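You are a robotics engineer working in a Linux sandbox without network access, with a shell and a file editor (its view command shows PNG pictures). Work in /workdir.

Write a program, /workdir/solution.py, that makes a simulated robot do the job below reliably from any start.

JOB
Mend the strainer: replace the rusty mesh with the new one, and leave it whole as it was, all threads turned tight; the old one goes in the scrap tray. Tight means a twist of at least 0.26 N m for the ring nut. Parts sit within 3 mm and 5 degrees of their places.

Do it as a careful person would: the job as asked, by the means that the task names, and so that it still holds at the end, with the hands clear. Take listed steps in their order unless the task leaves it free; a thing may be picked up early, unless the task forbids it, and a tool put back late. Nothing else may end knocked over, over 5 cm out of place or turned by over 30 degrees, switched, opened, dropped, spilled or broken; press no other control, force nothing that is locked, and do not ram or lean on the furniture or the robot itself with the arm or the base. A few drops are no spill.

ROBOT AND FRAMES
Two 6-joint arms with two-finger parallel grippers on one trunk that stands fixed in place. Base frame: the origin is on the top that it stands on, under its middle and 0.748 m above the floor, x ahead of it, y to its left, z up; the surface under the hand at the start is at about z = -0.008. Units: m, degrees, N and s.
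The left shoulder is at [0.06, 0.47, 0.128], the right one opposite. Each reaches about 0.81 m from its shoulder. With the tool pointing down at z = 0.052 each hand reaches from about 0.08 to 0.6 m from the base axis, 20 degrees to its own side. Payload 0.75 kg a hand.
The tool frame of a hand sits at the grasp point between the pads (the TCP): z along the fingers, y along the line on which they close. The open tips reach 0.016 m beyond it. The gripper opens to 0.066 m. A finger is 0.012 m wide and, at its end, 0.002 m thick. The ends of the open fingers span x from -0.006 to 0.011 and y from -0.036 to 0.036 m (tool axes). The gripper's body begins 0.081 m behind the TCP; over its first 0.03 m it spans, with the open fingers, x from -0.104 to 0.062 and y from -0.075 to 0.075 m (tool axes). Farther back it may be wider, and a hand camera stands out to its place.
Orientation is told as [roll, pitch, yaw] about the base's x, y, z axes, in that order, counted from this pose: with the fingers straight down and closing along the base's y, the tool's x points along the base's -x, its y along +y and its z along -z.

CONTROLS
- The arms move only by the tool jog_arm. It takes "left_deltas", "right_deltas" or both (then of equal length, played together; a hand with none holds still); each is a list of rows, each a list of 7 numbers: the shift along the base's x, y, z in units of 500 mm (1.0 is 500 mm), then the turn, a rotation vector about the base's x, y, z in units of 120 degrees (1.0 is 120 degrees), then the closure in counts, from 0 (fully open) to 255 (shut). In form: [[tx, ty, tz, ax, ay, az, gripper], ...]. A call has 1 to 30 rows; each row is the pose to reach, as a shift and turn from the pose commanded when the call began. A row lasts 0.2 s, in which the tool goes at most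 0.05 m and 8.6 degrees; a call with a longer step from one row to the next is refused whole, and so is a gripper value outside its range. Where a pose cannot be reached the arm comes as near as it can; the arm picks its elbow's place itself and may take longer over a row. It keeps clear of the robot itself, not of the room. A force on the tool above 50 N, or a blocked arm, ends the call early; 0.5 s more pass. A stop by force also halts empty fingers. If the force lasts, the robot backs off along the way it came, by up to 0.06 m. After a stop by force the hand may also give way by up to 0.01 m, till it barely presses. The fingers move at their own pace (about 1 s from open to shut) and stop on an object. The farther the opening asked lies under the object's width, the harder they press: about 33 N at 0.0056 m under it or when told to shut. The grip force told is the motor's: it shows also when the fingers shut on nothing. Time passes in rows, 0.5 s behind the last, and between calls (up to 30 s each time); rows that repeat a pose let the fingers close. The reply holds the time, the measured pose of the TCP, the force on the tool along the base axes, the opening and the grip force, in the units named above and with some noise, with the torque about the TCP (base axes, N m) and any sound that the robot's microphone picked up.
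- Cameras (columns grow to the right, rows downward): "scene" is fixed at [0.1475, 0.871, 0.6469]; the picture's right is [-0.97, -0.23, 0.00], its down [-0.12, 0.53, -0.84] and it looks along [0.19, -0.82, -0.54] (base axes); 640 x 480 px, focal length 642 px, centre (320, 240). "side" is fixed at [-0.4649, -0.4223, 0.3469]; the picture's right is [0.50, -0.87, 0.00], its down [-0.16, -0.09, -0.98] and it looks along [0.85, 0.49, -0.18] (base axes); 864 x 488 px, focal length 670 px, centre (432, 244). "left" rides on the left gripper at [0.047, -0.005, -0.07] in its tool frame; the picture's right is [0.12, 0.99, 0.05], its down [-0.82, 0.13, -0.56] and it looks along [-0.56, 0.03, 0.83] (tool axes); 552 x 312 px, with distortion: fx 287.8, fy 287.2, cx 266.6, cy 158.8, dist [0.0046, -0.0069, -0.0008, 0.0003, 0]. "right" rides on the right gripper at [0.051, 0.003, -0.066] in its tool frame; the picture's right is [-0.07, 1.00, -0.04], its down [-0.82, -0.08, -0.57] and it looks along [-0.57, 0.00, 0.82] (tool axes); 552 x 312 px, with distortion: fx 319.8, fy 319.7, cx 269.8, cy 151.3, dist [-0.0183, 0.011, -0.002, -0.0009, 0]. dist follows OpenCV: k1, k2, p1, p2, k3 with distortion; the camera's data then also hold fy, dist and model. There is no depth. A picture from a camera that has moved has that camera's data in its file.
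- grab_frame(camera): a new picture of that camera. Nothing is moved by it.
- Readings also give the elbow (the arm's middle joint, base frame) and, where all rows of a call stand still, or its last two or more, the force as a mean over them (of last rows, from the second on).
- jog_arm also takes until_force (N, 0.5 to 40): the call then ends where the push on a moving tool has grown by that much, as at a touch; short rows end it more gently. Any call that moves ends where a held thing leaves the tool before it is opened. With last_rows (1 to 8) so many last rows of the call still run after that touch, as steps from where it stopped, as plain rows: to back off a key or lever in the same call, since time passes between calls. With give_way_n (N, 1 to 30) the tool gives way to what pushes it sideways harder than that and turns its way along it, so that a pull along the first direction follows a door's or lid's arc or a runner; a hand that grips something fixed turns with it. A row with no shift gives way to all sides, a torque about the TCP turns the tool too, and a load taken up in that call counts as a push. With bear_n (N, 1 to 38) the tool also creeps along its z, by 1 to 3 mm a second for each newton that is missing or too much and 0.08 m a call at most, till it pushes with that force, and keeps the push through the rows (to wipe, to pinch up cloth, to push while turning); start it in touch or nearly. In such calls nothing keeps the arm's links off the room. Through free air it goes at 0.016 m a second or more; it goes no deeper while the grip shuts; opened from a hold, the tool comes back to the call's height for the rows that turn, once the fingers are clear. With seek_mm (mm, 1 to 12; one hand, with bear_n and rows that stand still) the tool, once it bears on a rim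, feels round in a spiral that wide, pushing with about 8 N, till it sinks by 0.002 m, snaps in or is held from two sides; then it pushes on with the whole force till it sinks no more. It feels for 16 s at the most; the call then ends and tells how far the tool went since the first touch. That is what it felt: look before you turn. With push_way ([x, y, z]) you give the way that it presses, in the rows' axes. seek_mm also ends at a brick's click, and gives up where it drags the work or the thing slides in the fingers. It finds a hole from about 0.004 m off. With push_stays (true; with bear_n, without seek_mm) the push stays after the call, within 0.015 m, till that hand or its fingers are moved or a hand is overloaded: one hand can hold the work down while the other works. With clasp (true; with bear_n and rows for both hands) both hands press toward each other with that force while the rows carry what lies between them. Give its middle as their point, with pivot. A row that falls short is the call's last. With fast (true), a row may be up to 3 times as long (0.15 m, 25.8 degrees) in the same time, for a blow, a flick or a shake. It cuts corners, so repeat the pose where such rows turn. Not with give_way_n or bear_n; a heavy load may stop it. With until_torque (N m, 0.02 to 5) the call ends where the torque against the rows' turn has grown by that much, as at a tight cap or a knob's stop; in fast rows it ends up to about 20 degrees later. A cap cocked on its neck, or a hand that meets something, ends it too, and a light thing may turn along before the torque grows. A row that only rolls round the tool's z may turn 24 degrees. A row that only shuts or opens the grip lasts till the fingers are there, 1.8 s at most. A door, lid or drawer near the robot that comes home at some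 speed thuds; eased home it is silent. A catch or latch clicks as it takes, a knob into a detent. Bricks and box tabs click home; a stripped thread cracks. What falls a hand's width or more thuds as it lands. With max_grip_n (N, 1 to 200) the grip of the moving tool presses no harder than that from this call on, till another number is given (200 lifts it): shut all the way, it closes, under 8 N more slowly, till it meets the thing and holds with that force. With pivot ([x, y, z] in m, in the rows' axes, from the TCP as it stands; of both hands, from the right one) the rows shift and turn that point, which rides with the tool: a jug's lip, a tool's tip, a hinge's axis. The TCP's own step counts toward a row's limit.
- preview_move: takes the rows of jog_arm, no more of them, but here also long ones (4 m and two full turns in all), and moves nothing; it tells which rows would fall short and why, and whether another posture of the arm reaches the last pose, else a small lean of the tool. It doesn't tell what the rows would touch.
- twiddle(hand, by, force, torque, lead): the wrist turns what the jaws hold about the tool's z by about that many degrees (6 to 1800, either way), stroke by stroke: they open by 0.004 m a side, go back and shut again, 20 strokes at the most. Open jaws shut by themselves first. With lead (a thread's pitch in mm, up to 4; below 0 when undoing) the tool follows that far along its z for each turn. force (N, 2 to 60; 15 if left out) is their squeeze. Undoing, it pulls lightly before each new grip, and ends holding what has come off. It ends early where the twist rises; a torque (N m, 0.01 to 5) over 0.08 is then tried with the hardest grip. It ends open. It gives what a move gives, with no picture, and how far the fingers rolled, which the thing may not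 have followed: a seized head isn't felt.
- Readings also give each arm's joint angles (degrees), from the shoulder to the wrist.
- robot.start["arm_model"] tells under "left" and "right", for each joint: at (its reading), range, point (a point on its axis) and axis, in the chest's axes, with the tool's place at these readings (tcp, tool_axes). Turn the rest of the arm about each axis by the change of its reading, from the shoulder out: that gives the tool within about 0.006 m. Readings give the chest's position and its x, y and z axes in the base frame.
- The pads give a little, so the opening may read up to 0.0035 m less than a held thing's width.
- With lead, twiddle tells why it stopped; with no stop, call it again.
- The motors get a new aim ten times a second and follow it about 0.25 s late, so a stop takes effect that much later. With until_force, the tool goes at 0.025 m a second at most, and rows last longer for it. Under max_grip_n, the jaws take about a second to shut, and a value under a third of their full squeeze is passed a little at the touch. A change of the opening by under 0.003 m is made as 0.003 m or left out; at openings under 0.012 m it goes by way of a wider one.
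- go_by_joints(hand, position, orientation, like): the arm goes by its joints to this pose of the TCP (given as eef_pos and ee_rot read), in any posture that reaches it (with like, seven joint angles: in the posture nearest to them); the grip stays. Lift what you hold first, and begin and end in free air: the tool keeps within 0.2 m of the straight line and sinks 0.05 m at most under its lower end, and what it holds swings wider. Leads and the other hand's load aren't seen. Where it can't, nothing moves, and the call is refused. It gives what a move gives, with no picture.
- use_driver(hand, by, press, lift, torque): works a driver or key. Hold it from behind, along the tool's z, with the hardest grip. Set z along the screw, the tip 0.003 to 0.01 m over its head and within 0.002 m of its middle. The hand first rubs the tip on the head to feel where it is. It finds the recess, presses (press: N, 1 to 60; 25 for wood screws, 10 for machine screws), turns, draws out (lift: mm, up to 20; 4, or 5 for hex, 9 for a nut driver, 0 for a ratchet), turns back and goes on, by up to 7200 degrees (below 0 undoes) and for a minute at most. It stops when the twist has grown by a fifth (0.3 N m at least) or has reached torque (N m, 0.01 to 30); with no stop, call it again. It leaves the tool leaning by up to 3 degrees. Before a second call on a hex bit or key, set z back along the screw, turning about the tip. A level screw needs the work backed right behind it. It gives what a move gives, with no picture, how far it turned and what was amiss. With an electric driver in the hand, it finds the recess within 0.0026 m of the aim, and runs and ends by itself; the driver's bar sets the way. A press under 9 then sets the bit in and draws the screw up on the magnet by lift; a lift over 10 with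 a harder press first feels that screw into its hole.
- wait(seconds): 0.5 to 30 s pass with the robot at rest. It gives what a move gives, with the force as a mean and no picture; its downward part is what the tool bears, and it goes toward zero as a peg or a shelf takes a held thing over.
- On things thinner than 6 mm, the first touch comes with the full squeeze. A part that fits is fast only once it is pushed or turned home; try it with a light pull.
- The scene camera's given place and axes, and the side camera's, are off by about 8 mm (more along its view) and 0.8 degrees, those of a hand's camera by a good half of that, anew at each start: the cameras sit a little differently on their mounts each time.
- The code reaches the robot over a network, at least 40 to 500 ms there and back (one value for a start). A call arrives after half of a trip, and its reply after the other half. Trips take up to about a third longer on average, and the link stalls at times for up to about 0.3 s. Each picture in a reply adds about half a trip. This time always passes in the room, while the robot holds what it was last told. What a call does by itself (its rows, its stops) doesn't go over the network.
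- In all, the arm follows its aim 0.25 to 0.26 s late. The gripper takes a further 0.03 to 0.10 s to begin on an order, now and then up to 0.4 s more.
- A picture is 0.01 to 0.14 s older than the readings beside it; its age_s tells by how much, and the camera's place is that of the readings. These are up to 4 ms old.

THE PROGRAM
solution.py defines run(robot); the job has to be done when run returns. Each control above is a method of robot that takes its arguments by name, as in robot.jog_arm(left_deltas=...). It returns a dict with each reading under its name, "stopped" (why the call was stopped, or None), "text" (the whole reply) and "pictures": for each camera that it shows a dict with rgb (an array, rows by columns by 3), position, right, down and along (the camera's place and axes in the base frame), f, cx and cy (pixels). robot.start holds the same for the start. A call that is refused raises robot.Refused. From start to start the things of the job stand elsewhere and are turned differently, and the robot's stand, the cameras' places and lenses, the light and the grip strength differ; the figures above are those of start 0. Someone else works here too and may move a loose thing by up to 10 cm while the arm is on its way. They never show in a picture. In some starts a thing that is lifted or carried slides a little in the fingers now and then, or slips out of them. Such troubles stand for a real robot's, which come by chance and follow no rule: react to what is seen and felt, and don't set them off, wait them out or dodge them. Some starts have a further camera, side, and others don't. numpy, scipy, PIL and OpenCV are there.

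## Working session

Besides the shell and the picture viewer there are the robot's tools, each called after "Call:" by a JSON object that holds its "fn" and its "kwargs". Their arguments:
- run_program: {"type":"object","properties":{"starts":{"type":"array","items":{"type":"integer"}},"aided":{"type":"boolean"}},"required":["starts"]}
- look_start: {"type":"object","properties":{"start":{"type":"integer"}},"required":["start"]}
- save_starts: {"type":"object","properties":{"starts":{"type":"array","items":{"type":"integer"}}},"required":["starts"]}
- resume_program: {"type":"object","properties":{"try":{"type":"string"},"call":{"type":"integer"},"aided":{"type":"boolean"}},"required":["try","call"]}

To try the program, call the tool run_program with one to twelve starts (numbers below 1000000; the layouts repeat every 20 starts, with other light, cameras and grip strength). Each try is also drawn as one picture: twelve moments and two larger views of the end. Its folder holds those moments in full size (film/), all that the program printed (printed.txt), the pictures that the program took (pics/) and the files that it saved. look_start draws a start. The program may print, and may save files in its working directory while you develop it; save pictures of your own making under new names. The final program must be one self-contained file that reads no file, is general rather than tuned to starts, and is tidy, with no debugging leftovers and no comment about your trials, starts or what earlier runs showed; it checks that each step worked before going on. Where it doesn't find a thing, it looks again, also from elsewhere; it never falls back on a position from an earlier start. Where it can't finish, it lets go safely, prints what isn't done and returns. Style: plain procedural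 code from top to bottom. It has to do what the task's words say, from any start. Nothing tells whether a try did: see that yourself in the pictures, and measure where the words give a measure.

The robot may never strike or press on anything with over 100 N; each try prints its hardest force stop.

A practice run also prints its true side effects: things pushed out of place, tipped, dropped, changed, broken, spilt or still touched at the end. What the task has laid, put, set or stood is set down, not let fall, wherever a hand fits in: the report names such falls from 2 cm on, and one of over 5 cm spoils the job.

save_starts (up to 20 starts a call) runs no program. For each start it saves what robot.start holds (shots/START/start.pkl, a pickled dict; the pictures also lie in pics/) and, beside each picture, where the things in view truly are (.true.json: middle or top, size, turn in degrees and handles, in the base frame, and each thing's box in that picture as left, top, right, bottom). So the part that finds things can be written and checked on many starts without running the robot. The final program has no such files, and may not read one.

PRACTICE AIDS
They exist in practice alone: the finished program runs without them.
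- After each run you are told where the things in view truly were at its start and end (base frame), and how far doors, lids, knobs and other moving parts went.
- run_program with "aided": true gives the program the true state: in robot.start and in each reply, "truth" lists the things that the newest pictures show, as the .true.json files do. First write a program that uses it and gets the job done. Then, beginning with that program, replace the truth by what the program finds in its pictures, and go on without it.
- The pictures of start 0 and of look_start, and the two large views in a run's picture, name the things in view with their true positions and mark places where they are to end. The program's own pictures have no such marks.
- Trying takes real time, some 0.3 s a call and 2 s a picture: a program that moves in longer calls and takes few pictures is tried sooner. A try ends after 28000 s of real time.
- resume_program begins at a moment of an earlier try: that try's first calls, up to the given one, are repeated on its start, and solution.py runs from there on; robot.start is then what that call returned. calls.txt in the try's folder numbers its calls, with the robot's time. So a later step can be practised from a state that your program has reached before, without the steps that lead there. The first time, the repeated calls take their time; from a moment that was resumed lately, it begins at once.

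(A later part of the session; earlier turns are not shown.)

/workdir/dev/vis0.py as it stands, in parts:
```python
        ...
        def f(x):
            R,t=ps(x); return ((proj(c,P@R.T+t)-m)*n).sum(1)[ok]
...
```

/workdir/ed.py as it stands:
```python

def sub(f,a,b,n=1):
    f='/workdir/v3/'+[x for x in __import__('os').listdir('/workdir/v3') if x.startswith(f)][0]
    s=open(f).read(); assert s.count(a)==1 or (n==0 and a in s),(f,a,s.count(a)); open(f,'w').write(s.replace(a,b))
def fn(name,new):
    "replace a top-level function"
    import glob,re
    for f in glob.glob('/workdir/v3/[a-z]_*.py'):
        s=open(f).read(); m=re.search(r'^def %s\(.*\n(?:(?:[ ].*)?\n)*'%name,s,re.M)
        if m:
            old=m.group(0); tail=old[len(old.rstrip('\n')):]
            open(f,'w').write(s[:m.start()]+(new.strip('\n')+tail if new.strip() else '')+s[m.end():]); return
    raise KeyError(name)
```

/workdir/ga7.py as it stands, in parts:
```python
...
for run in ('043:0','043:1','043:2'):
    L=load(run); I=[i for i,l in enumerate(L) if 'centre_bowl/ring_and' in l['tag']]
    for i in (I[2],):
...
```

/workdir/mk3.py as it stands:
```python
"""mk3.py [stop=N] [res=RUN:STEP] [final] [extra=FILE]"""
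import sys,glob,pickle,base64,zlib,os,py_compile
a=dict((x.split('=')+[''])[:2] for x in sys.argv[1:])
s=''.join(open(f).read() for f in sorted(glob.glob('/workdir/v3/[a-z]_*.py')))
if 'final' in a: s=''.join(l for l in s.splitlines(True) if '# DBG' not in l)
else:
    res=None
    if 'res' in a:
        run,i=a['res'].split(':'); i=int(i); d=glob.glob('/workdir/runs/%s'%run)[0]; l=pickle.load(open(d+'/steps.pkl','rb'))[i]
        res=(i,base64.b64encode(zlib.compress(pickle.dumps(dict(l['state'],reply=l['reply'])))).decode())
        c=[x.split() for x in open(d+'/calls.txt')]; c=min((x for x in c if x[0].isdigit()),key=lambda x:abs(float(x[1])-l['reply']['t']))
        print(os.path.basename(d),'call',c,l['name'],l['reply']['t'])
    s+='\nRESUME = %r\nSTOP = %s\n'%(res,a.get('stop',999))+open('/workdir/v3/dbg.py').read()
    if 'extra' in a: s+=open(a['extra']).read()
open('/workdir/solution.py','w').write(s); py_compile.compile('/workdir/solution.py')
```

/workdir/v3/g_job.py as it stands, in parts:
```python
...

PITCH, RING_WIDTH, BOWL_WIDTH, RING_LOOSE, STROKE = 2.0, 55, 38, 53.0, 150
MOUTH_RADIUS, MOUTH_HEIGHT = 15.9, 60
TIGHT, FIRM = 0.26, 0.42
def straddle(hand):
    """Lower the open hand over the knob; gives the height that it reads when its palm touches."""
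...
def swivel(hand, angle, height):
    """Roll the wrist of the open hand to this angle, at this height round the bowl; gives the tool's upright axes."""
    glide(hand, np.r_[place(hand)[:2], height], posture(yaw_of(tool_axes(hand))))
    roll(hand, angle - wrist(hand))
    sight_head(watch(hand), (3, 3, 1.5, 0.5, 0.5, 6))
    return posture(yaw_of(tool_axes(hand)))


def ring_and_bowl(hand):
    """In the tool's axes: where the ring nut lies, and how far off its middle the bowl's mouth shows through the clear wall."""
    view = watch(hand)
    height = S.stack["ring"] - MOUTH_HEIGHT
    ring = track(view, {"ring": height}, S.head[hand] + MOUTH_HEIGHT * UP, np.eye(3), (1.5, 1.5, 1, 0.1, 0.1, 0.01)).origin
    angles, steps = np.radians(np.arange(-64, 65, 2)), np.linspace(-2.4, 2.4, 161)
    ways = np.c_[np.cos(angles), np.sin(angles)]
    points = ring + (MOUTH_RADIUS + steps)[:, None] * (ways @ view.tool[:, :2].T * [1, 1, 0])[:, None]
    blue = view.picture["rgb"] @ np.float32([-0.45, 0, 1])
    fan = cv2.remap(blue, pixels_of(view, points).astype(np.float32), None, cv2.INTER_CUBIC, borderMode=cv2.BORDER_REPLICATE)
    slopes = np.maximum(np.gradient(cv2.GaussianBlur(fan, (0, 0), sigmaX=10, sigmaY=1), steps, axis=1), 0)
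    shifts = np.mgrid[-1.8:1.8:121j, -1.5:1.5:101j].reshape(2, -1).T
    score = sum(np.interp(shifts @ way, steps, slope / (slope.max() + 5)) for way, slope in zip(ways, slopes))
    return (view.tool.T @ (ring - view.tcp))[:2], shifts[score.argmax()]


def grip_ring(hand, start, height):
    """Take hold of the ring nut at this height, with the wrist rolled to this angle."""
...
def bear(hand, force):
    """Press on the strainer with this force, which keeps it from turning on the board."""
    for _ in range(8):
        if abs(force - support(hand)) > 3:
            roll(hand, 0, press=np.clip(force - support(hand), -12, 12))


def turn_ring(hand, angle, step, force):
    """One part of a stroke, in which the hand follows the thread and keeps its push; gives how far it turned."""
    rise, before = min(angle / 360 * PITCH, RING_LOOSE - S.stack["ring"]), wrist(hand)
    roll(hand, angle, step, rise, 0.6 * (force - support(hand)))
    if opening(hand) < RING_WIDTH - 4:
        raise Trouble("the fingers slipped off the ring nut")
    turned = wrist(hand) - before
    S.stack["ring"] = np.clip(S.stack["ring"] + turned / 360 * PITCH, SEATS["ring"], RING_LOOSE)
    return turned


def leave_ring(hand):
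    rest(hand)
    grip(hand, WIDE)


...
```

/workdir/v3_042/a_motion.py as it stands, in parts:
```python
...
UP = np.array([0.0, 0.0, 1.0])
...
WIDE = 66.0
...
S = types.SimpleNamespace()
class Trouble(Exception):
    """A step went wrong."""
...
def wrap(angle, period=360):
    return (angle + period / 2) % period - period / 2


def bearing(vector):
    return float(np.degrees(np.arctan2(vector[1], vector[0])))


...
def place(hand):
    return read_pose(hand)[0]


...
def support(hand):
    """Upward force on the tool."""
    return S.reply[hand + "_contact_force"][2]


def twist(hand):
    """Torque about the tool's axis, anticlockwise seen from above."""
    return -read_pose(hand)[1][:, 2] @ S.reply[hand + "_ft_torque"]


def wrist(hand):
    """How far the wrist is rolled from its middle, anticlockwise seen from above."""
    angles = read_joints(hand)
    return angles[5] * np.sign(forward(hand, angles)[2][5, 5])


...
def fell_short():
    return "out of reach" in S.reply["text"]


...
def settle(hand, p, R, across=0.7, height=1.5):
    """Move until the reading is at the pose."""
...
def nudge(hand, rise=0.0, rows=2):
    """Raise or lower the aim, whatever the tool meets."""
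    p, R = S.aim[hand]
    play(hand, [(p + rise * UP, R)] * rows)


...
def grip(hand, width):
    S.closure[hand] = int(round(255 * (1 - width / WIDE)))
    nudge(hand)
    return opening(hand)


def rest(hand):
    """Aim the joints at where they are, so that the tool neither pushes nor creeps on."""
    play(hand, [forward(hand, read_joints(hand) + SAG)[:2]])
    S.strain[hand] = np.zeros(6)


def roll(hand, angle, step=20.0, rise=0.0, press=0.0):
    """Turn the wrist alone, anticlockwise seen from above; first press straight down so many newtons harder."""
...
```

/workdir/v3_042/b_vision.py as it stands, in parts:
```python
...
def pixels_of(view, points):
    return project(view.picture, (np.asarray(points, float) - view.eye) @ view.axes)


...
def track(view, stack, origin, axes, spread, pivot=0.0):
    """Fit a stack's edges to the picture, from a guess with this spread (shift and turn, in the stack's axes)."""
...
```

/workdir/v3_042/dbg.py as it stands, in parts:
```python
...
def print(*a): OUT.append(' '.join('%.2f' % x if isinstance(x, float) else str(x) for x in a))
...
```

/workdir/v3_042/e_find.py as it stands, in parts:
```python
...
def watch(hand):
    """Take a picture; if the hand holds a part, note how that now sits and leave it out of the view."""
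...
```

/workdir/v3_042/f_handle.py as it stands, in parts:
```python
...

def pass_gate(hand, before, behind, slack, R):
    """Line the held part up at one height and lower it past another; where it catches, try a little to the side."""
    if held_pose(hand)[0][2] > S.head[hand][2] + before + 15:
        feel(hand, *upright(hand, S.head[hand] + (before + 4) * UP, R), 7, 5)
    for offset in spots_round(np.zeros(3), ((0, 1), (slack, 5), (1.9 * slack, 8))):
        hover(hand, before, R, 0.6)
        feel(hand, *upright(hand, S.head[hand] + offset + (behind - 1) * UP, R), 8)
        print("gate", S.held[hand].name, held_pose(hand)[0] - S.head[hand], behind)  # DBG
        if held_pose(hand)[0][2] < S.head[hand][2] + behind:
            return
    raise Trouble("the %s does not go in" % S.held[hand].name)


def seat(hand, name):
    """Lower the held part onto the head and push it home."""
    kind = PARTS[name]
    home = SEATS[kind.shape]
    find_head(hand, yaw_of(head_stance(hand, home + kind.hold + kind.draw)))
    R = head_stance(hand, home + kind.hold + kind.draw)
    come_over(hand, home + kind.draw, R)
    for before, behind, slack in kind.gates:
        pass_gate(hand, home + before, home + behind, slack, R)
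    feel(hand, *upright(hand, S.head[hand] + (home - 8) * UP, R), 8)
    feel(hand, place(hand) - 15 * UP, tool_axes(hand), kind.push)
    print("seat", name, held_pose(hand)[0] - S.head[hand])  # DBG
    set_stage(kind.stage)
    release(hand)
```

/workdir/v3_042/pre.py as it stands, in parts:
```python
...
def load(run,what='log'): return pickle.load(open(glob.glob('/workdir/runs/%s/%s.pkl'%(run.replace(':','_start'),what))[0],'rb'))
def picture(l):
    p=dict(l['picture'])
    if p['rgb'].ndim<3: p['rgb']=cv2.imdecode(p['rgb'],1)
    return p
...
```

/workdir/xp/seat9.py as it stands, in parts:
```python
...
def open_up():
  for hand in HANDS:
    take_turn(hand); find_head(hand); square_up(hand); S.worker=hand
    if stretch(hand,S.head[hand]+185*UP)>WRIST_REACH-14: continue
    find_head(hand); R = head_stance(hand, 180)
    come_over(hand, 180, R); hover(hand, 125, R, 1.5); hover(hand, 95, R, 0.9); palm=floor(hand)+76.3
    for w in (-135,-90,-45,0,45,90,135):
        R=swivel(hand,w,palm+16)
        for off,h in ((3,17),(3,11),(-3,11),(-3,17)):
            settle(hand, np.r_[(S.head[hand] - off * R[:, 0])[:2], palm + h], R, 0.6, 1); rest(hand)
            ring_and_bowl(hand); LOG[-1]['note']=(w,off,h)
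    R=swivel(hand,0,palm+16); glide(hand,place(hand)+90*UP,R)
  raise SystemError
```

```bash
cd /workdir && python3 - <<'E'
from ed import *
fn('ring_and_bowl','''
def ring_and_bowl(hand):
    """In the tool's axes: where the ring nut lies, and how far off its middle the bowl's mouth shows through the clear wall."""
    view, stack = watch(hand), {"ring": S.stack["ring"] - MOUTH_HEIGHT}
    ring = track(view, stack, S.head[hand] + MOUTH_HEIGHT * UP, np.eye(3), (1.5, 1.5, 1, 0.1, 0.1, 0.01)).origin
    angles, steps = np.radians(np.arange(-66, 67, 2)), np.linspace(-2, 2, 81)
    ways = np.c_[np.cos(angles), np.sin(angles)]
    points = ring + (MOUTH_RADIUS + steps)[:, None] * (ways @ view.tool[:, :2].T * [1, 1, 0])[:, None]
    blue = view.picture["rgb"] @ np.float32([-0.35, 0, 1])
    fan = cv2.remap(blue, pixels_of(view, points).astype(np.float32), None, cv2.INTER_CUBIC, borderMode=cv2.BORDER_REPLICATE)
    edge, shift = steps[np.gradient(cv2.GaussianBlur(fan, (0, 0), sigmaX=6, sigmaY=1.5), axis=1).argmax(1)], np.zeros(2)
    for loss in ("soft_l1", "cauchy"):
        shift = least_squares(lambda x: ways @ x - edge, shift, loss=loss, f_scale=0.15).x
    return (view.tool.T @ (ring - view.tcp))[:2], shift
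''')
fn('centre_bowl','''
def pinch_bowl(hand):
    """Just touch the bowl with both fingers; so light a hold may be reported as lost, which does no harm."""
    try:
        grip(hand, BOWL_WIDTH)
    except Trouble:
        rest(hand)
    grip(hand, BOWL_WIDTH + 8)


def centre_bowl(hand, palm):
    """Pinch the loose bowl from two sides by turns until it shows in the nut's middle from both.
    The hand stands a little off the axis, so that rolling the wrist shifts the fingers finely."""
    for side in range(8):
        R = swivel(hand, 90 * (side % 2), palm + 14)
        settle(hand, np.r_[(S.head[hand] - 3 * R[:, 0])[:2], palm + 11], R, 0.6, 1)
        rest(hand)
        rec = []  # DBG
        for pinches in range(12):
            ring, bowl = ring_and_bowl(hand)
            rec.append('%.2f,%.2f(%.1f)' % (*bowl, ring[1]))  # DBG
            if abs(bowl[1]) < (0.1 if pinches else 0.13):
                break
            roll(hand, bearing([8, bowl[1] if pinches else -ring[1]]))
            pinch_bowl(hand)
        grip(hand, WIDE)
        print("  pinch", *rec)  # DBG
        if side and not pinches:
            return
''')
fn('unscrew','''
def crack_loose(hand):
    """Start the held ring nut turning back, slowly and pressing hard."""
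    bear(hand, 25)
    for _ in range(4):
        turn_ring(hand, 6, 2, 25)
    if twist(hand) < -0.3:
        raise Trouble("the ring nut sticks")


def unscrew():
    hand = S.worker
    palm, undone = straddle(hand), 0
    for _ in range(12):
        grip_ring(hand, -STROKE, palm + 3)
        if not undone:
            crack_loose(hand)
        bear(hand, 8)
        while wrist(hand) < STROKE - 5 and not fell_short():
            undone += turn_ring(hand, min(60, STROKE - wrist(hand)), 15, 8)
        leave_ring(hand)
        if undone > 1380:
            return
    raise Trouble("the ring nut does not come undone")
''')
fn('screw','''
def slack():
    """How far the ring nut may still be turned quickly."""
    return (S.stack["ring"] - RING_NEAR) / PITCH * 360


def run_down(hand, palm):
    """Turn the ring nut down in long strokes to just short of its seat."""
    for _ in range(10):
        if slack() < 10:
            return
        grip_ring(hand, STROKE, palm + 3.5 + slack() / 300)
        bear(hand, 8)
        while slack() > 5 and wrist(hand) > 5 - STROKE and place(hand)[2] > palm + 1 and twist(hand) < TIGHT and not fell_short():
            turn_ring(hand, -min(45, wrist(hand) + STROKE, slack()), 15, 8)
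        if twist(hand) > TIGHT:
            S.stack["ring"] = RING_NEAR
        leave_ring(hand)


def head_turn(hand):
    """How far the head has been turned clockwise on the board."""
    return wrap(S.first_heading - S.heading[hand], 180)


def tighten(hand, palm):
    """Turn on in small steps until the twist is well above the one asked for; that margin shrinks while pads or head slip.
    The palm is kept off the knob, so that all the twist goes into the ring nut. Gives the nut's height where it last ran free."""
    idle, wanted, free = [0.05], FIRM, S.stack["ring"]
    for _ in range(8):
        grip_ring(hand, 30, palm + 3.6)
        if head_turn(hand) > 20:
            raise Trouble("the head turns along with the ring nut")
        bear(hand, 9)
        efforts = 0
        while wrist(hand) > -STROKE and place(hand)[2] > palm + 1 and efforts < 9 and not fell_short():
            turn_ring(hand, -1.8, 2, 10 + 1.5 * efforts)
            if twist(hand) < np.median(idle) + 0.1:
                idle.append(twist(hand))
                free = S.stack["ring"]
            elif twist(hand) > np.median(idle) + 0.18:
                efforts += 1
                nudge(hand, rows=3)
                print("tight", twist(hand), np.median(idle), wanted, place(hand)[2] - palm, support(hand), (RING_LOOSE - free) * 180)  # DBG
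                if twist(hand) > np.median(idle) + wanted and place(hand)[2] > palm + 1:
                    return free
                wanted = max(wanted - 0.012, TIGHT + 0.05)
        leave_ring(hand)
    raise Trouble("the ring nut does not get tight")


def screw():
    """The ring nut seats at its proper height only on a centred bowl; where it runs deeper, it is backed off for another go."""
    hand = S.worker
    palm = straddle(hand)
    run_down(hand, palm)
    for goes_left in reversed(range(5)):
        centre_bowl(hand, palm)
        if tighten(hand, palm) > RING_DEEP + 0.15 or not goes_left or head_turn(hand) > 10:
            break
        S.stack["ring"] = RING_DEEP
        crack_loose(hand)
        turn_ring(hand, -slack(), 15, 8)
        leave_ring(hand)
    leave_ring(hand)
''')
sub('g_','PITCH, RING_WIDTH, BOWL_WIDTH, RING_LOOSE, STROKE = 2.0, 55, 38, 53.0, 150','PITCH, RING_WIDTH, BOWL_WIDTH, STROKE = 2.0, 55, 38.5, 150\nRING_LOOSE, RING_NEAR, RING_DEEP = 53.0, 47.2, 46.5')
sub('g_','SEATS["ring"], RING_LOOSE)\n    return turned','RING_DEEP, RING_LOOSE)\n    return turned')
sub('f_','def pass_gate(hand, before, behind, slack, R)','def pass_gate(hand, before, behind, leeway, R)')
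sub('f_','((0, 1), (slack, 5), (1.9 * slack, 8))','((0, 1), (leeway, 5), (1.9 * leeway, 8))')
sub('f_','for before, behind, slack in','for before, behind, leeway in')
sub('f_','home + behind, slack, R)','home + behind, leeway, R)')
E
cat > /tmp/a.py <<'E'
exec(open('/workdir/v3/pre.py').read())
for d in sorted(glob.glob('runs/0[23]*')):
    n=int(d.split('start')[1])
    if n%20 in (9,12) and os.path.exists(d+'/log.pkl'):
        L=pickle.load(open(d+'/log.pkl','rb'))
        print(d,[(i,l.get('tag','').split('/')[-3:-1]) for i,l in enumerate(L[:30]) if 'find_part' in l.get('tag','') or 'take_lying' in l.get('tag','')][:7])
E
python3 /tmp/a.py | cut -c1-250
```

```text
runs/021_start49 []
runs/021_start52 []
runs/027_start12 [(2, ['search', 'gaze']), (3, ['detect', 'gaze'])]
runs/027_start9 [(2, ['search', 'gaze']), (3, ['search', 'gaze']), (4, ['search', 'gaze']), (5, ['search', 'gaze']), (6, ['search', 'gaze']), (7, ['search', 'gaze']), (8, ['search', 'gaze'])]
runs/028_start12 []
runs/029_start32 [(5, ['search', 'gaze']), (6, ['search', 'gaze']), (7, ['search', 'gaze']), (8, ['search', 'gaze']), (9, ['search', 'gaze']), (10, ['search', 'gaze']), (11, ['search', 'gaze'])]
runs/029_start9 [(5, ['search', 'gaze']), (6, ['search', 'gaze']), (7, ['search', 'gaze']), (8, ['search', 'gaze']), (9, ['search', 'gaze']), (10, ['search', 'gaze']), (11, ['search', 'gaze'])]
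runs/032_start32 [(5, ['search', 'gaze']), (6, ['search', 'gaze']), (7, ['search', 'gaze']), (8, ['search', 'gaze']), (9, ['search', 'gaze']), (10, ['search', 'gaze']), (11, ['search', 'gaze'])]
runs/032_start9 [(5, ['search', 'gaze']), (6, ['search', 'gaze']), (7, ['search', 'gaze']), (8, ['search', 'gaze']), (9, ['search', 'gaze']), (10, ['search', 'gaze']), (11, ['search', 'gaze'])]
runs/033_start32 [(5, ['search', 'gaze']), (6, ['search', 'gaze']), (7, ['search', 'gaze']), (8, ['search', 'gaze']), (9, ['search', 'gaze']), (10, ['search', 'gaze']), (11, ['search', 'gaze'])]
runs/033_start9 [(5, ['search', 'gaze']), (6, ['search', 'gaze']), (7, ['search', 'gaze']), (8, ['search', 'gaze']), (9, ['search', 'gaze']), (10, ['search', 'gaze']), (11, ['detect', 'gaze'])]
```

```bash
cd /workdir && python3 mk3.py
```

```text
(no output)
```

Call:
{"fn": "run_program", "kwargs": {"starts": [5010,10013,209,212,216,218,219,200], "aided": true}}

```text
start 5010: the program ran to its end; ended at 927 s after 625 calls; force stops 0; side effects: none; picture: runs/045_start5010/film.png
truly, at the start (base frame, m): new mesh middle [0.241, -0.088, 0.026], turned 146.0 degrees; swirl plug middle [0.22, 0.069, 0.102], turned -92.0 degrees; strainer bowl middle [0.22, 0.069, 0.096], turned -92.0 degrees; ring nut middle [0.22, 0.069, 0.054], turned -92.0 degrees; drain knob middle [0.22, 0.069, 0.139], turned -92.0 degrees; rusty mesh middle [0.22, 0.069, 0.072], turned -92.0 degrees; scrap top [0.351, -0.09, 0.002], turned -129.0 degrees; scrap tray middle [0.351, -0.09, 0.009], turned -129.0 degrees; strainer head middle [0.22, 0.069, 0.028], turned -92.0 degrees; strainer board middle [0.274, 0.079, -0.006], turned -82.0 degrees; strainer leaflet middle [0.512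, 0.371, 0.123], turned -78.0 degrees; teal t-shirt middle [0.583, -0.054, 0.022], its own corners (two of the hem, then the upper outer ends) [[0.661, -0.038, -0.009], [0.59, -0.056, -0.009], [0.52, 0.037, -0.009], [0.648, -0.122, -0.009]], the middle of its top edge [0.496, -0.043, -0.005], 20% lying open
truly, at the end (base frame, m): new mesh middle [0.217, 0.077, 0.072], turned -161.0 degrees; swirl plug middle [0.217, 0.076, 0.102], turned -95.0 degrees; strainer bowl middle [0.217, 0.077, 0.096], turned -96.0 degrees; ring nut middle [0.217, 0.077, 0.054], turned -36.0 degrees; drain knob middle [0.217, 0.077, 0.139], turned -96.0 degrees; rusty mesh middle [0.35, -0.085, 0.03], turned 144.0 degrees; scrap top [0.351, -0.089, 0.002], turned -129.0 degrees; strainer head middle [0.217, 0.077, 0.028], turned -95.0 degrees; strainer leaflet middle [0.512, 0.371, 0.123], turned -78.0 degrees; strainer board middle [0.274, 0.08, -0.006], turned -82.0 degrees; scrap tray middle [0.351, -0.089, 0.009], turned -129.0 degrees; folded teal t-shirt middle [0.586, -0.34, 0.025], turned 99.0 degrees; folded teal t-shirt middle [0.584, -0.335, 0.004], turned 97.0 degrees
 steps 11 t 927.3 L 116 M 509

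start 10013: the program ran to its end; ended at 867 s after 742 calls; force stops 0; side effects: none; picture: runs/045_start10013/film.png
truly, at the start (base frame, m): new mesh middle [0.098, 0.081, 0.031], turned 114.0 degrees; swirl plug middle [0.163, 0.027, 0.107], turned -101.0 degrees; strainer bowl middle [0.163, 0.027, 0.101], turned -101.0 degrees; ring nut middle [0.163, 0.027, 0.06], turned -101.0 degrees; drain knob middle [0.163, 0.027, 0.144], turned -101.0 degrees; rusty mesh middle [0.163, 0.027, 0.077], turned -101.0 degrees; scrap top [0.198, -0.122, 0.007], turned -160.0 degrees; teal t-shirt middle [0.478, -0.202, 0.027], its own corners (two of the hem, then the upper outer ends) [[0.556, -0.213, -0.003], [0.484, -0.207, -0.004], [0.449, -0.095, -0.004], [0.516, -0.288, -0.004]], the middle of its top edge [0.4, -0.162, 0.0], 20% lying open; scrap tray middle [0.198, -0.122, 0.014], turned -160.0 degrees; strainer leaflet middle [0.55, 0.176, 0.128], turned -102.0 degrees; strainer board middle [0.232, 0.026, -0.001], turned -101.0 degrees; strainer head middle [0.163, 0.027, 0.033], turned -101.0 degrees; folded teal t-shirt middle [0.385, -0.472, 0.03], turned 79.0 degrees; folded teal t-shirt middle [0.385, -0.467, 0.009], turned 78.0 degrees; linen tray middle [0.386, -0.469, 0.001], turned 79.0 degrees
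truly, at the end (base frame, m): new mesh middle [0.16, 0.033, 0.077], turned 108.0 degrees; swirl plug middle [0.16, 0.033, 0.107], turned -99.0 degrees; strainer bowl middle [0.161, 0.033, 0.101], turned -103.0 degrees; ring nut middle [0.161, 0.033, 0.06], turned -49.0 degrees; drain knob middle [0.161, 0.033, 0.144], turned -103.0 degrees; rusty mesh middle [0.196, -0.114, 0.035], turned 166.0 degrees; scrap top [0.197, -0.121, 0.007], turned -160.0 degrees; folded teal t-shirt middle [0.385, -0.472, 0.03], turned 79.0 degrees; folded teal t-shirt middle [0.385, -0.467, 0.009], turned 78.0 degrees; scrap tray middle [0.197, -0.121, 0.014], turned -160.0 degrees; linen tray middle [0.386, -0.469, 0.001], turned 79.0 degrees; teal t-shirt middle [0.478, -0.202, 0.027], its own corners (two of the hem, then the upper outer ends) [[0.556, -0.213, -0.003], [0.484, -0.207, -0.004], [0.449, -0.095, -0.004], [0.516, -0.288, -0.004]], the middle of its top edge [0.4, -0.162, 0.0], 20% lying open; strainer head middle [0.161, 0.033, 0.033], turned -102.0 degrees; strainer board middle [0.231, 0.027, -0.001], turned -102.0 degrees; strainer leaflet middle [0.55, 0.176, 0.128], turned -102.0 degrees
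 steps 11 t 867.1 L 124 M 618

start 209: the program ran to its end; ended at 635 s after 252 calls; force stops 0; side effects: none; picture: runs/045_start209/film.png
truly, at the start (base frame, m): new mesh middle [0.041, -0.104, 0.01], turned 79.0 degrees; swirl plug middle [0.21, 0.035, 0.11], turned -97.0 degrees; strainer bowl middle [0.21, 0.035, 0.103], turned -97.0 degrees; ring nut middle [0.21, 0.035, 0.062], turned -97.0 degrees; drain knob middle [0.21, 0.035, 0.147], turned -97.0 degrees; rusty mesh middle [0.21, 0.035, 0.079], turned -97.0 degrees; scrap top [0.235, -0.152, 0.01], turned 161.0 degrees; scrap tray middle [0.235, -0.152, 0.017], turned 161.0 degrees; strainer head middle [0.21, 0.035, 0.036], turned -97.0 degrees; strainer board middle [0.265, 0.021, 0.002], turned -103.0 degrees; teal t-shirt middle [0.505, -0.213, 0.03], its own corners (two of the hem, then the upper outer ends) [[0.583, -0.227, -0.001], [0.511, -0.218, -0.001], [0.479, -0.106, -0.001], [0.541, -0.301, -0.001]], the middle of its top edge [0.428, -0.172, 0.003], 20% lying open; strainer leaflet middle [0.582, 0.117, 0.13], turned -99.0 degrees; folded teal t-shirt middle [0.405, -0.482, 0.033], turned 78.0 degrees; folded teal t-shirt middle [0.405, -0.476, 0.012], turned 76.0 degrees; linen tray middle [0.406, -0.479, 0.004], turned 77.0 degrees
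truly, at the end (base frame, m): new mesh middle [0.041, -0.104, 0.01], turned 79.0 degrees; swirl plug middle [0.21, 0.035, 0.11], turned -97.0 degrees; strainer bowl middle [0.21, 0.035, 0.103], turned -97.0 degrees; ring nut middle [0.21, 0.035, 0.062], turned -97.0 degrees; drain knob middle [0.21, 0.035, 0.147], turned -97.0 degrees; rusty mesh middle [0.21, 0.035, 0.079], turned -97.0 degrees; scrap top [0.235, -0.152, 0.01], turned 161.0 degrees; scrap tray middle [0.235, -0.152, 0.017], turned 161.0 degrees; folded teal t-shirt middle [0.405, -0.482, 0.033], turned 78.0 degrees; folded teal t-shirt middle [0.405, -0.476, 0.012], turned 76.0 degrees; linen tray middle [0.406, -0.479, 0.004], turned 77.0 degrees; strainer head middle [0.21, 0.035, 0.036], turned -97.0 degrees; teal t-shirt middle [0.505, -0.213, 0.03], its own corners (two of the hem, then the upper outer ends) [[0.583, -0.227, -0.001], [0.511, -0.218, -0.001], [0.479, -0.106, -0.001], [0.541, -0.301, -0.001]], the middle of its top edge [0.428, -0.172, 0.003], 20% lying open; strainer board middle [0.265, 0.021, 0.002], turned -103.0 degrees
Trouble: the new mesh is nowhere to be seen.
Trouble: the new mesh is nowhere to be seen.
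Trouble: the new mesh is nowhere to be seen.
Trouble: the new mesh is nowhere to be seen.
Trouble: the new mesh is nowhere to be seen.
Not done: find the parts.
Not done: open the strainer.
Not done: draw the plug.
Not done: take the old mesh out.
Not done: put the old mesh in the tray.
Not done: fit the new mesh.
Not done: fit the plug.
Not done: press the plug home.
Not done: fit the bowl.
Not done: tighten the ring nut. steps 2 t 635.0 L 110 M 137

start 212: the program ran to its end; ended at 937 s after 771 calls; force stops 0; side effects: none; picture: runs/045_start212/film.png
truly, at the start (base frame, m): new mesh middle [0.016, -0.094, 0.009], turned -100.0 degrees; swirl plug middle [0.158, 0.03, 0.109], turned -101.0 degrees; strainer bowl middle [0.158, 0.03, 0.103], turned -101.0 degrees; ring nut middle [0.158, 0.03, 0.062], turned -101.0 degrees; drain knob middle [0.158, 0.03, 0.146], turned -101.0 degrees; rusty mesh middle [0.158, 0.03, 0.079], turned -101.0 degrees; scrap top [0.233, -0.163, 0.009], turned 79.0 degrees; strainer head middle [0.158, 0.03, 0.035], turned -101.0 degrees; strainer board middle [0.222, 0.017, 0.001], turned -101.0 degrees; scrap tray middle [0.233, -0.163, 0.016], turned 79.0 degrees; strainer leaflet middle [0.553, 0.122, 0.13], turned -101.0 degrees; teal t-shirt middle [0.471, -0.208, 0.029], its own corners (two of the hem, then the upper outer ends) [[0.549, -0.218, -0.001], [0.477, -0.213, -0.002], [0.441, -0.102, -0.002], [0.51, -0.294, -0.002]], the middle of its top edge [0.392, -0.17, 0.002], 20% lying open
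truly, at the end (base frame, m): new mesh middle [0.164, 0.051, 0.079], turned 78.0 degrees; swirl plug middle [0.165, 0.051, 0.11], turned -94.0 degrees; strainer bowl middle [0.164, 0.051, 0.103], turned -88.0 degrees; ring nut middle [0.164, 0.051, 0.062], turned -51.0 degrees; drain knob middle [0.164, 0.051, 0.146], turned -88.0 degrees; rusty mesh middle [0.229, -0.161, 0.037], turned 162.0 degrees; scrap top [0.233, -0.162, 0.009], turned 79.0 degrees; scrap tray middle [0.233, -0.162, 0.016], turned 79.0 degrees; folded teal t-shirt middle [0.381, -0.48, 0.032], turned 80.0 degrees; folded teal t-shirt middle [0.381, -0.474, 0.011], turned 78.0 degrees; linen tray middle [0.381, -0.477, 0.003], turned 79.0 degrees; teal t-shirt middle [0.471, -0.208, 0.029], its own corners (two of the hem, then the upper outer ends) [[0.549, -0.218, -0.001], [0.477, -0.213, -0.002], [0.441, -0.102, -0.002], [0.51, -0.294, -0.002]], the middle of its top edge [0.392, -0.17, 0.002], 20% lying open; strainer head middle [0.164, 0.051, 0.035], turned -87.0 degrees; strainer board middle [0.222, 0.018, 0.001], turned -101.0 degrees; strainer leaflet middle [0.553, 0.122, 0.13], turned -101.0 degrees
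 steps 11 t 936.8 L 144 M 627

start 216: the program ran to its end; ended at 992 s after 675 calls; force stops 0; side effects: none; picture: runs/045_start216/film.png
truly, at the start (base frame, m): new mesh middle [0.137, 0.047, 0.028], turned 162.0 degrees; swirl plug middle [0.204, 0.078, 0.105], turned -79.0 degrees; strainer bowl middle [0.204, 0.078, 0.098], turned -79.0 degrees; ring nut middle [0.204, 0.078, 0.057], turned -79.0 degrees; drain knob middle [0.204, 0.078, 0.142], turned -79.0 degrees; rusty mesh middle [0.204, 0.078, 0.074], turned -79.0 degrees; scrap top [0.274, -0.08, 0.005], turned -174.0 degrees; strainer head middle [0.204, 0.078, 0.031], turned -79.0 degrees; strainer board middle [0.267, 0.091, -0.003], turned -79.0 degrees; strainer leaflet middle [0.499, 0.396, 0.125], turned -73.0 degrees; scrap tray middle [0.274, -0.08, 0.012], turned -174.0 degrees; teal t-shirt middle [0.582, -0.027, 0.025], its own corners (two of the hem, then the upper outer ends) [[0.659, -0.008, -0.006], [0.589, -0.03, -0.006], [0.515, 0.06, -0.006], [0.65, -0.093, -0.006]], the middle of its top edge [0.495, -0.02, -0.002], 20% lying open
truly, at the end (base frame, m): new mesh middle [0.196, 0.088, 0.074], turned -150.0 degrees; swirl plug middle [0.196, 0.087, 0.105], turned -84.0 degrees; strainer bowl middle [0.197, 0.088, 0.098], turned -84.0 degrees; ring nut middle [0.197, 0.088, 0.057], turned -54.0 degrees; drain knob middle [0.197, 0.088, 0.142], turned -84.0 degrees; rusty mesh middle [0.272, -0.075, 0.032], turned 155.0 degrees; scrap top [0.274, -0.079, 0.005], turned -174.0 degrees; strainer head middle [0.197, 0.088, 0.031], turned -84.0 degrees; strainer leaflet middle [0.499, 0.396, 0.125], turned -73.0 degrees; strainer board middle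 [0.267, 0.092, -0.003], turned -79.0 degrees; scrap tray middle [0.274, -0.079, 0.012], turned -174.0 degrees; folded teal t-shirt middle [0.598, -0.313, 0.028], turned 101.0 degrees
 steps 11 t 992.1 L 123 M 552

start 218: the program ran to its end; ended at 970 s after 646 calls; force stops 0; side effects: none; picture: runs/045_start218/film.png
truly, at the start (base frame, m): new mesh middle [0.184, -0.182, 0.028], turned -75.0 degrees; swirl plug middle [0.217, 0.047, 0.104], turned -85.0 degrees; strainer bowl middle [0.217, 0.047, 0.098], turned -85.0 degrees; ring nut middle [0.217, 0.047, 0.057], turned -85.0 degrees; drain knob middle [0.217, 0.047, 0.141], turned -85.0 degrees; rusty mesh middle [0.217, 0.047, 0.074], turned -85.0 degrees; scrap top [0.336, -0.107, 0.004], turned -130.0 degrees; scrap tray middle [0.336, -0.107, 0.011], turned -130.0 degrees; strainer head middle [0.217, 0.047, 0.03], turned -85.0 degrees; strainer board middle [0.273, 0.041, -0.004], turned -87.0 degrees; strainer leaflet middle [0.544, 0.291, 0.125], turned -86.0 degrees; teal t-shirt middle [0.568, -0.12, 0.024], its own corners (two of the hem, then the upper outer ends) [[0.646, -0.112, -0.006], [0.575, -0.123, -0.007], [0.514, -0.024, -0.007], [0.626, -0.194, -0.007]], the middle of its top edge [0.483, -0.101, -0.003], 20% lying open; folded teal t-shirt middle [0.544, -0.405, 0.027], turned 93.0 degrees; folded teal t-shirt middle [0.542, -0.4, 0.006], turned 92.0 degrees; linen tray middle [0.543, -0.402, -0.002], turned 93.0 degrees
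truly, at the end (base frame, m): new mesh middle [0.223, 0.06, 0.074], turned -135.0 degrees; swirl plug middle [0.223, 0.06, 0.104], turned -82.0 degrees; strainer bowl middle [0.223, 0.061, 0.098], turned -63.0 degrees; ring nut middle [0.223, 0.061, 0.056], turned -26.0 degrees; drain knob middle [0.223, 0.061, 0.141], turned -56.0 degrees; rusty mesh middle [0.338, -0.097, 0.032], turned 141.0 degrees; scrap top [0.336, -0.105, 0.004], turned -130.0 degrees; strainer head middle [0.223, 0.061, 0.03], turned -80.0 degrees; scrap tray middle [0.336, -0.105, 0.011], turned -130.0 degrees; strainer leaflet middle [0.544, 0.291, 0.125], turned -86.0 degrees; strainer board middle [0.274, 0.043, -0.004], turned -87.0 degrees; folded teal t-shirt middle [0.544, -0.405, 0.027], turned 93.0 degrees; folded teal t-shirt middle [0.542, -0.4, 0.006], turned 92.0 degrees; linen tray middle [0.543, -0.402, -0.002], turned 93.0 degrees
 steps 11 t 969.5 L 125 M 521

start 219: the program ran to its end; ended at 404 s after 315 calls; force stops 0; side effects: none; picture: runs/045_start219/film.png
truly, at the start (base frame, m): new mesh middle [0.203, -0.164, 0.027], turned -163.0 degrees; swirl plug middle [0.264, -0.016, 0.103], turned -88.0 degrees; strainer bowl middle [0.264, -0.016, 0.097], turned -88.0 degrees; ring nut middle [0.264, -0.016, 0.056], turned -88.0 degrees; drain knob middle [0.264, -0.016, 0.141], turned -88.0 degrees; rusty mesh middle [0.264, -0.016, 0.073], turned -88.0 degrees; scrap top [0.35, -0.191, 0.003], turned -114.0 degrees; strainer head middle [0.264, -0.016, 0.029], turned -88.0 degrees; strainer board middle [0.313, -0.029, -0.005], turned -96.0 degrees; scrap tray middle [0.35, -0.191, 0.01], turned -114.0 degrees; teal t-shirt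 middle [0.581, -0.232, 0.023], its own corners (two of the hem, then the upper outer ends) [[0.66, -0.236, -0.007], [0.587, -0.237, -0.007], [0.542, -0.129, -0.008], [0.627, -0.315, -0.008]], the middle of its top edge [0.499, -0.201, -0.004], 20% lying open; folded teal t-shirt middle [0.514, -0.511, 0.027], turned 85.0 degrees; folded teal t-shirt middle [0.513, -0.505, 0.005], turned 83.0 degrees; linen tray middle [0.515, -0.508, -0.003], turned 84.0 degrees; strainer leaflet middle [0.624, 0.149, 0.124], turned -92.0 degrees
truly, at the end (base frame, m): new mesh middle [0.203, -0.164, 0.027], turned -163.0 degrees; swirl plug middle [0.329, -0.034, 0.012], turned -109.0 degrees; strainer bowl middle [0.384, -0.038, 0.047], turned -52.0 degrees; ring nut middle [0.383, -0.039, 0.009], turned -10.0 degrees; drain knob middle [0.384, -0.038, 0.091], turned -53.0 degrees; rusty mesh middle [0.308, -0.029, 0.033], turned -109.0 degrees; scrap top [0.35, -0.192, 0.003], turned -114.0 degrees; scrap tray middle [0.35, -0.192, 0.01], turned -114.0 degrees; strainer head middle [0.258, -0.021, 0.029], turned -82.0 degrees; strainer board middle [0.313, -0.03, -0.005], turned -96.0 degrees; folded teal t-shirt middle [0.514, -0.511, 0.027], turned 85.0 degrees; folded teal t-shirt middle [0.513, -0.505, 0.005], turned 83.0 degrees; linen tray middle [0.515, -0.508, -0.003], turned 84.0 degrees; teal t-shirt middle [0.581, -0.232, 0.023], its own corners (two of the hem, then the upper outer ends) [[0.66, -0.236, -0.007], [0.587, -0.237, -0.007], [0.542, -0.129, -0.008], [0.627, -0.315, -0.008]], the middle of its top edge [0.499, -0.201, -0.004], 20% lying open
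Trouble: the fingers did not meet the plug.
Trouble: the fingers did not meet the plug.
Trouble: the fingers did not meet the plug.
Trouble: the fingers did not meet the plug.
Trouble: the fingers did not meet the plug.
Not done: draw the plug.
Not done: take the old mesh out.
Not done: put the old mesh in the tray.
Not done: fit the new mesh.
Not done: fit the plug.
Not done: press the plug home.
Not done: fit the bowl.
Not done: tighten the ring nut. steps 4 t 404.3 L 55 M 255

start 200: the program ran to its end; ended at 890 s after 686 calls; force stops 0; side effects: none; picture: runs/045_start200/film.png
truly, at the start (base frame, m): new mesh middle [0.179, -0.057, 0.028], turned 170.0 degrees; swirl plug middle [0.251, 0.028, 0.104], turned -91.0 degrees; strainer bowl middle [0.251, 0.028, 0.098], turned -91.0 degrees; ring nut middle [0.251, 0.028, 0.057], turned -91.0 degrees; drain knob middle [0.251, 0.028, 0.142], turned -91.0 degrees; rusty mesh middle [0.251, 0.028, 0.074], turned -91.0 degrees; scrap top [0.351, -0.157, 0.004], turned 83.0 degrees; strainer head middle [0.251, 0.028, 0.03], turned -91.0 degrees; scrap tray middle [0.351, -0.157, 0.011], turned 83.0 degrees; strainer board middle [0.312, 0.033, -0.004], turned -95.0 degrees; strainer leaflet middle [0.627, 0.222, 0.125], turned -100.0 degrees; teal t-shirt middle [0.581, -0.168, 0.024], its own corners (two of the hem, then the upper outer ends) [[0.66, -0.171, -0.006], [0.587, -0.172, -0.006], [0.541, -0.065, -0.007], [0.628, -0.249, -0.007]], the middle of its top edge [0.499, -0.137, -0.003], 20% lying open
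truly, at the end (base frame, m): new mesh middle [0.252, 0.032, 0.074], turned 123.0 degrees; swirl plug middle [0.252, 0.032, 0.104], turned -87.0 degrees; strainer bowl middle [0.252, 0.032, 0.098], turned -95.0 degrees; ring nut middle [0.252, 0.032, 0.057], turned -58.0 degrees; drain knob middle [0.252, 0.032, 0.142], turned -95.0 degrees; rusty mesh middle [0.347, -0.155, 0.032], turned 143.0 degrees; scrap top [0.351, -0.157, 0.004], turned 83.0 degrees; scrap tray middle [0.351, -0.157, 0.011], turned 83.0 degrees; strainer head middle [0.252, 0.032, 0.03], turned -91.0 degrees; strainer board middle [0.312, 0.034, -0.004], turned -96.0 degrees; folded teal t-shirt middle [0.517, -0.446, 0.028], turned 85.0 degrees; folded teal t-shirt middle [0.516, -0.441, 0.006], turned 84.0 degrees; linen tray middle [0.517, -0.443, -0.002], turned 85.0 degrees
 steps 11 t 890.3 L 120 M 566
```

```bash
cd /workdir && ls && wc -l v3/*.py && cat mk3.py && cat v3/pre.py && cat see.py && ls -d runs/045* 2>/dev/null; ls -d */045* 2>/dev/null
```

```text
__pycache__
bw.py
dev
ed.py
fg.py
ga.py
ga2.py
ga3.py
ga4.py
ga5.py
ga6.py
ga7.py
ga8.py
ga9.py
gz.py
hd.py
js.py
kb.py
kd.py
mk.sh
mk2.sh
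mk3.py
mont.py
ob.py
pics
pol.py
res.py
rg.py
rr.py
runs
see.py
shots
solution.py
st.py
start0
tab.py
tp.py
tr.py
tw.py
v2
v3
v3_029
v3_033
v3_039
v3_042
v3_knoboff
xp
xp_det.py
xp_det2.py
  322 v3/a_motion.py
  333 v3/b_vision.py
   41 v3/c_shapes.py
  120 v3/d_room.py
   56 v3/dbg.py
  268 v3/e_find.py
  272 v3/f_handle.py
  389 v3/g_job.py
   25 v3/pre.py
 1826 total
"""mk3.py [stop=N] [res=RUN:STEP] [final] [extra=FILE]"""
import sys,glob,pickle,base64,zlib,os,py_compile
a=dict((x.split('=')+[''])[:2] for x in sys.argv[1:])
s=''.join(open(f).read() for f in sorted(glob.glob('/workdir/v3/[a-z]_*.py')))
if 'final' in a: s=''.join(l for l in s.splitlines(True) if '# DBG' not in l)
else:
    res=None
    if 'res' in a:
        run,i=a['res'].split(':'); i=int(i); d=glob.glob('/workdir/runs/%s'%run)[0]; l=pickle.load(open(d+'/steps.pkl','rb'))[i]
        res=(i,base64.b64encode(zlib.compress(pickle.dumps(dict(l['state'],reply=l['reply'])))).decode())
        c=[x.split() for x in open(d+'/calls.txt')]; c=min((x for x in c if x[0].isdigit()),key=lambda x:abs(float(x[1])-l['reply']['t']))
        print(os.path.basename(d),'call',c,l['name'],l['reply']['t'])
    s+='\nRESUME = %r\nSTOP = %s\n'%(res,a.get('stop',999))+open('/workdir/v3/dbg.py').read()
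    if 'extra' in a: s+=open(a['extra']).read()
open('/workdir/solution.py','w').write(s); py_compile.compile('/workdir/solution.py')
import sys,glob,json,pickle,copy,os
sys.path.insert(0,'/workdir')
for _f in sorted(glob.glob('/workdir/v3/[a-z]_*.py')): exec(compile(open(_f).read(),_f,'exec'))
from mont import mont
np.set_printoptions(suppress=True,linewidth=200,precision=1)
def load(run,what='log'): return pickle.load(open(glob.glob('/workdir/runs/%s/%s.pkl'%(run.replace(':','_start'),what))[0],'rb'))
def picture(l):
    p=dict(l['picture'])
    if p['rgb'].ndim<3: p['rgb']=cv2.imdecode(p['rgb'],1)
    return p
def restore(l):
    vars(S).update(copy.deepcopy(l['state'])); S.reply=l['reply']; return make_view(l['hand'],picture(l),l['width'])
def big(rgb,s): return cv2.resize(rgb,None,fx=s,fy=s,interpolation=cv2.INTER_CUBIC)
def draw(im,uv,col,s,r=1):
    for u in np.reshape(uv,(-1,2)):
        if np.isfinite(u).all() and abs(u).max()<3000: cv2.circle(im,tuple(np.round(((u+.5)*s-.5)*8).astype(int)),int(8*r),col,-1,cv2.LINE_AA,3)
def label(im,t,y=14): cv2.putText(im,str(t),(3,y),0,.45,(255,0,255),1,cv2.LINE_AA); return im
def shown(l,s=1,fits=True):
    v=restore(l); im=big(v.picture['rgb'],s); best={}
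    for f in l.get('fits',[]) if fits else []:
        k=tuple(f['stack'])
        if k not in best or f['score']>best[k]['score']: best[k]=f
    for j,(f,c) in enumerate(zip(best.values(),((0,255,0),(0,255,255),(255,255,0),(255,0,0)))):
        v.eye,v.axes=f['eye'],f['cam']; draw(im,outline(v,f['stack'],f['origin'],f['axes'])[1],c,s,.8); label(im,'%s %.2f'%('+'.join(f['stack']),f['score']),30+14*j)
    return im
"""see.py RUN:START i,j,a-b [scale] [cols] [raw]"""
exec(open('/workdir/v3/pre.py').read())
L=load(sys.argv[1]); idx=[]
for x in sys.argv[2].split(','):
    if '-' in x[1:]: a,b=x.split('-'); idx+=range(int(a),min(int(b)+1,len(L)))
    else: idx.append(int(x)%len(L))
s=float(sys.argv[3]) if len(sys.argv)>3 else 1; cols=int(sys.argv[4]) if len(sys.argv)>4 else 3
if os.path.exists('/tmp/m.png'): os.remove('/tmp/m.png')
mont([label(shown(L[i],s,len(sys.argv)<6),'%d %s %s'%(i,L[i]['hand'][0],L[i]['tag'][-50:])) for i in idx],min(cols,len(idx)))
runs/045_start10013
runs/045_start200
runs/045_start209
runs/045_start212
runs/045_start216
runs/045_start218
runs/045_start219
runs/045_start5010
runs/045_start10013
runs/045_start200
runs/045_start209
runs/045_start212
runs/045_start216
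runs/045_start218
runs/045_start219
runs/045_start5010
```

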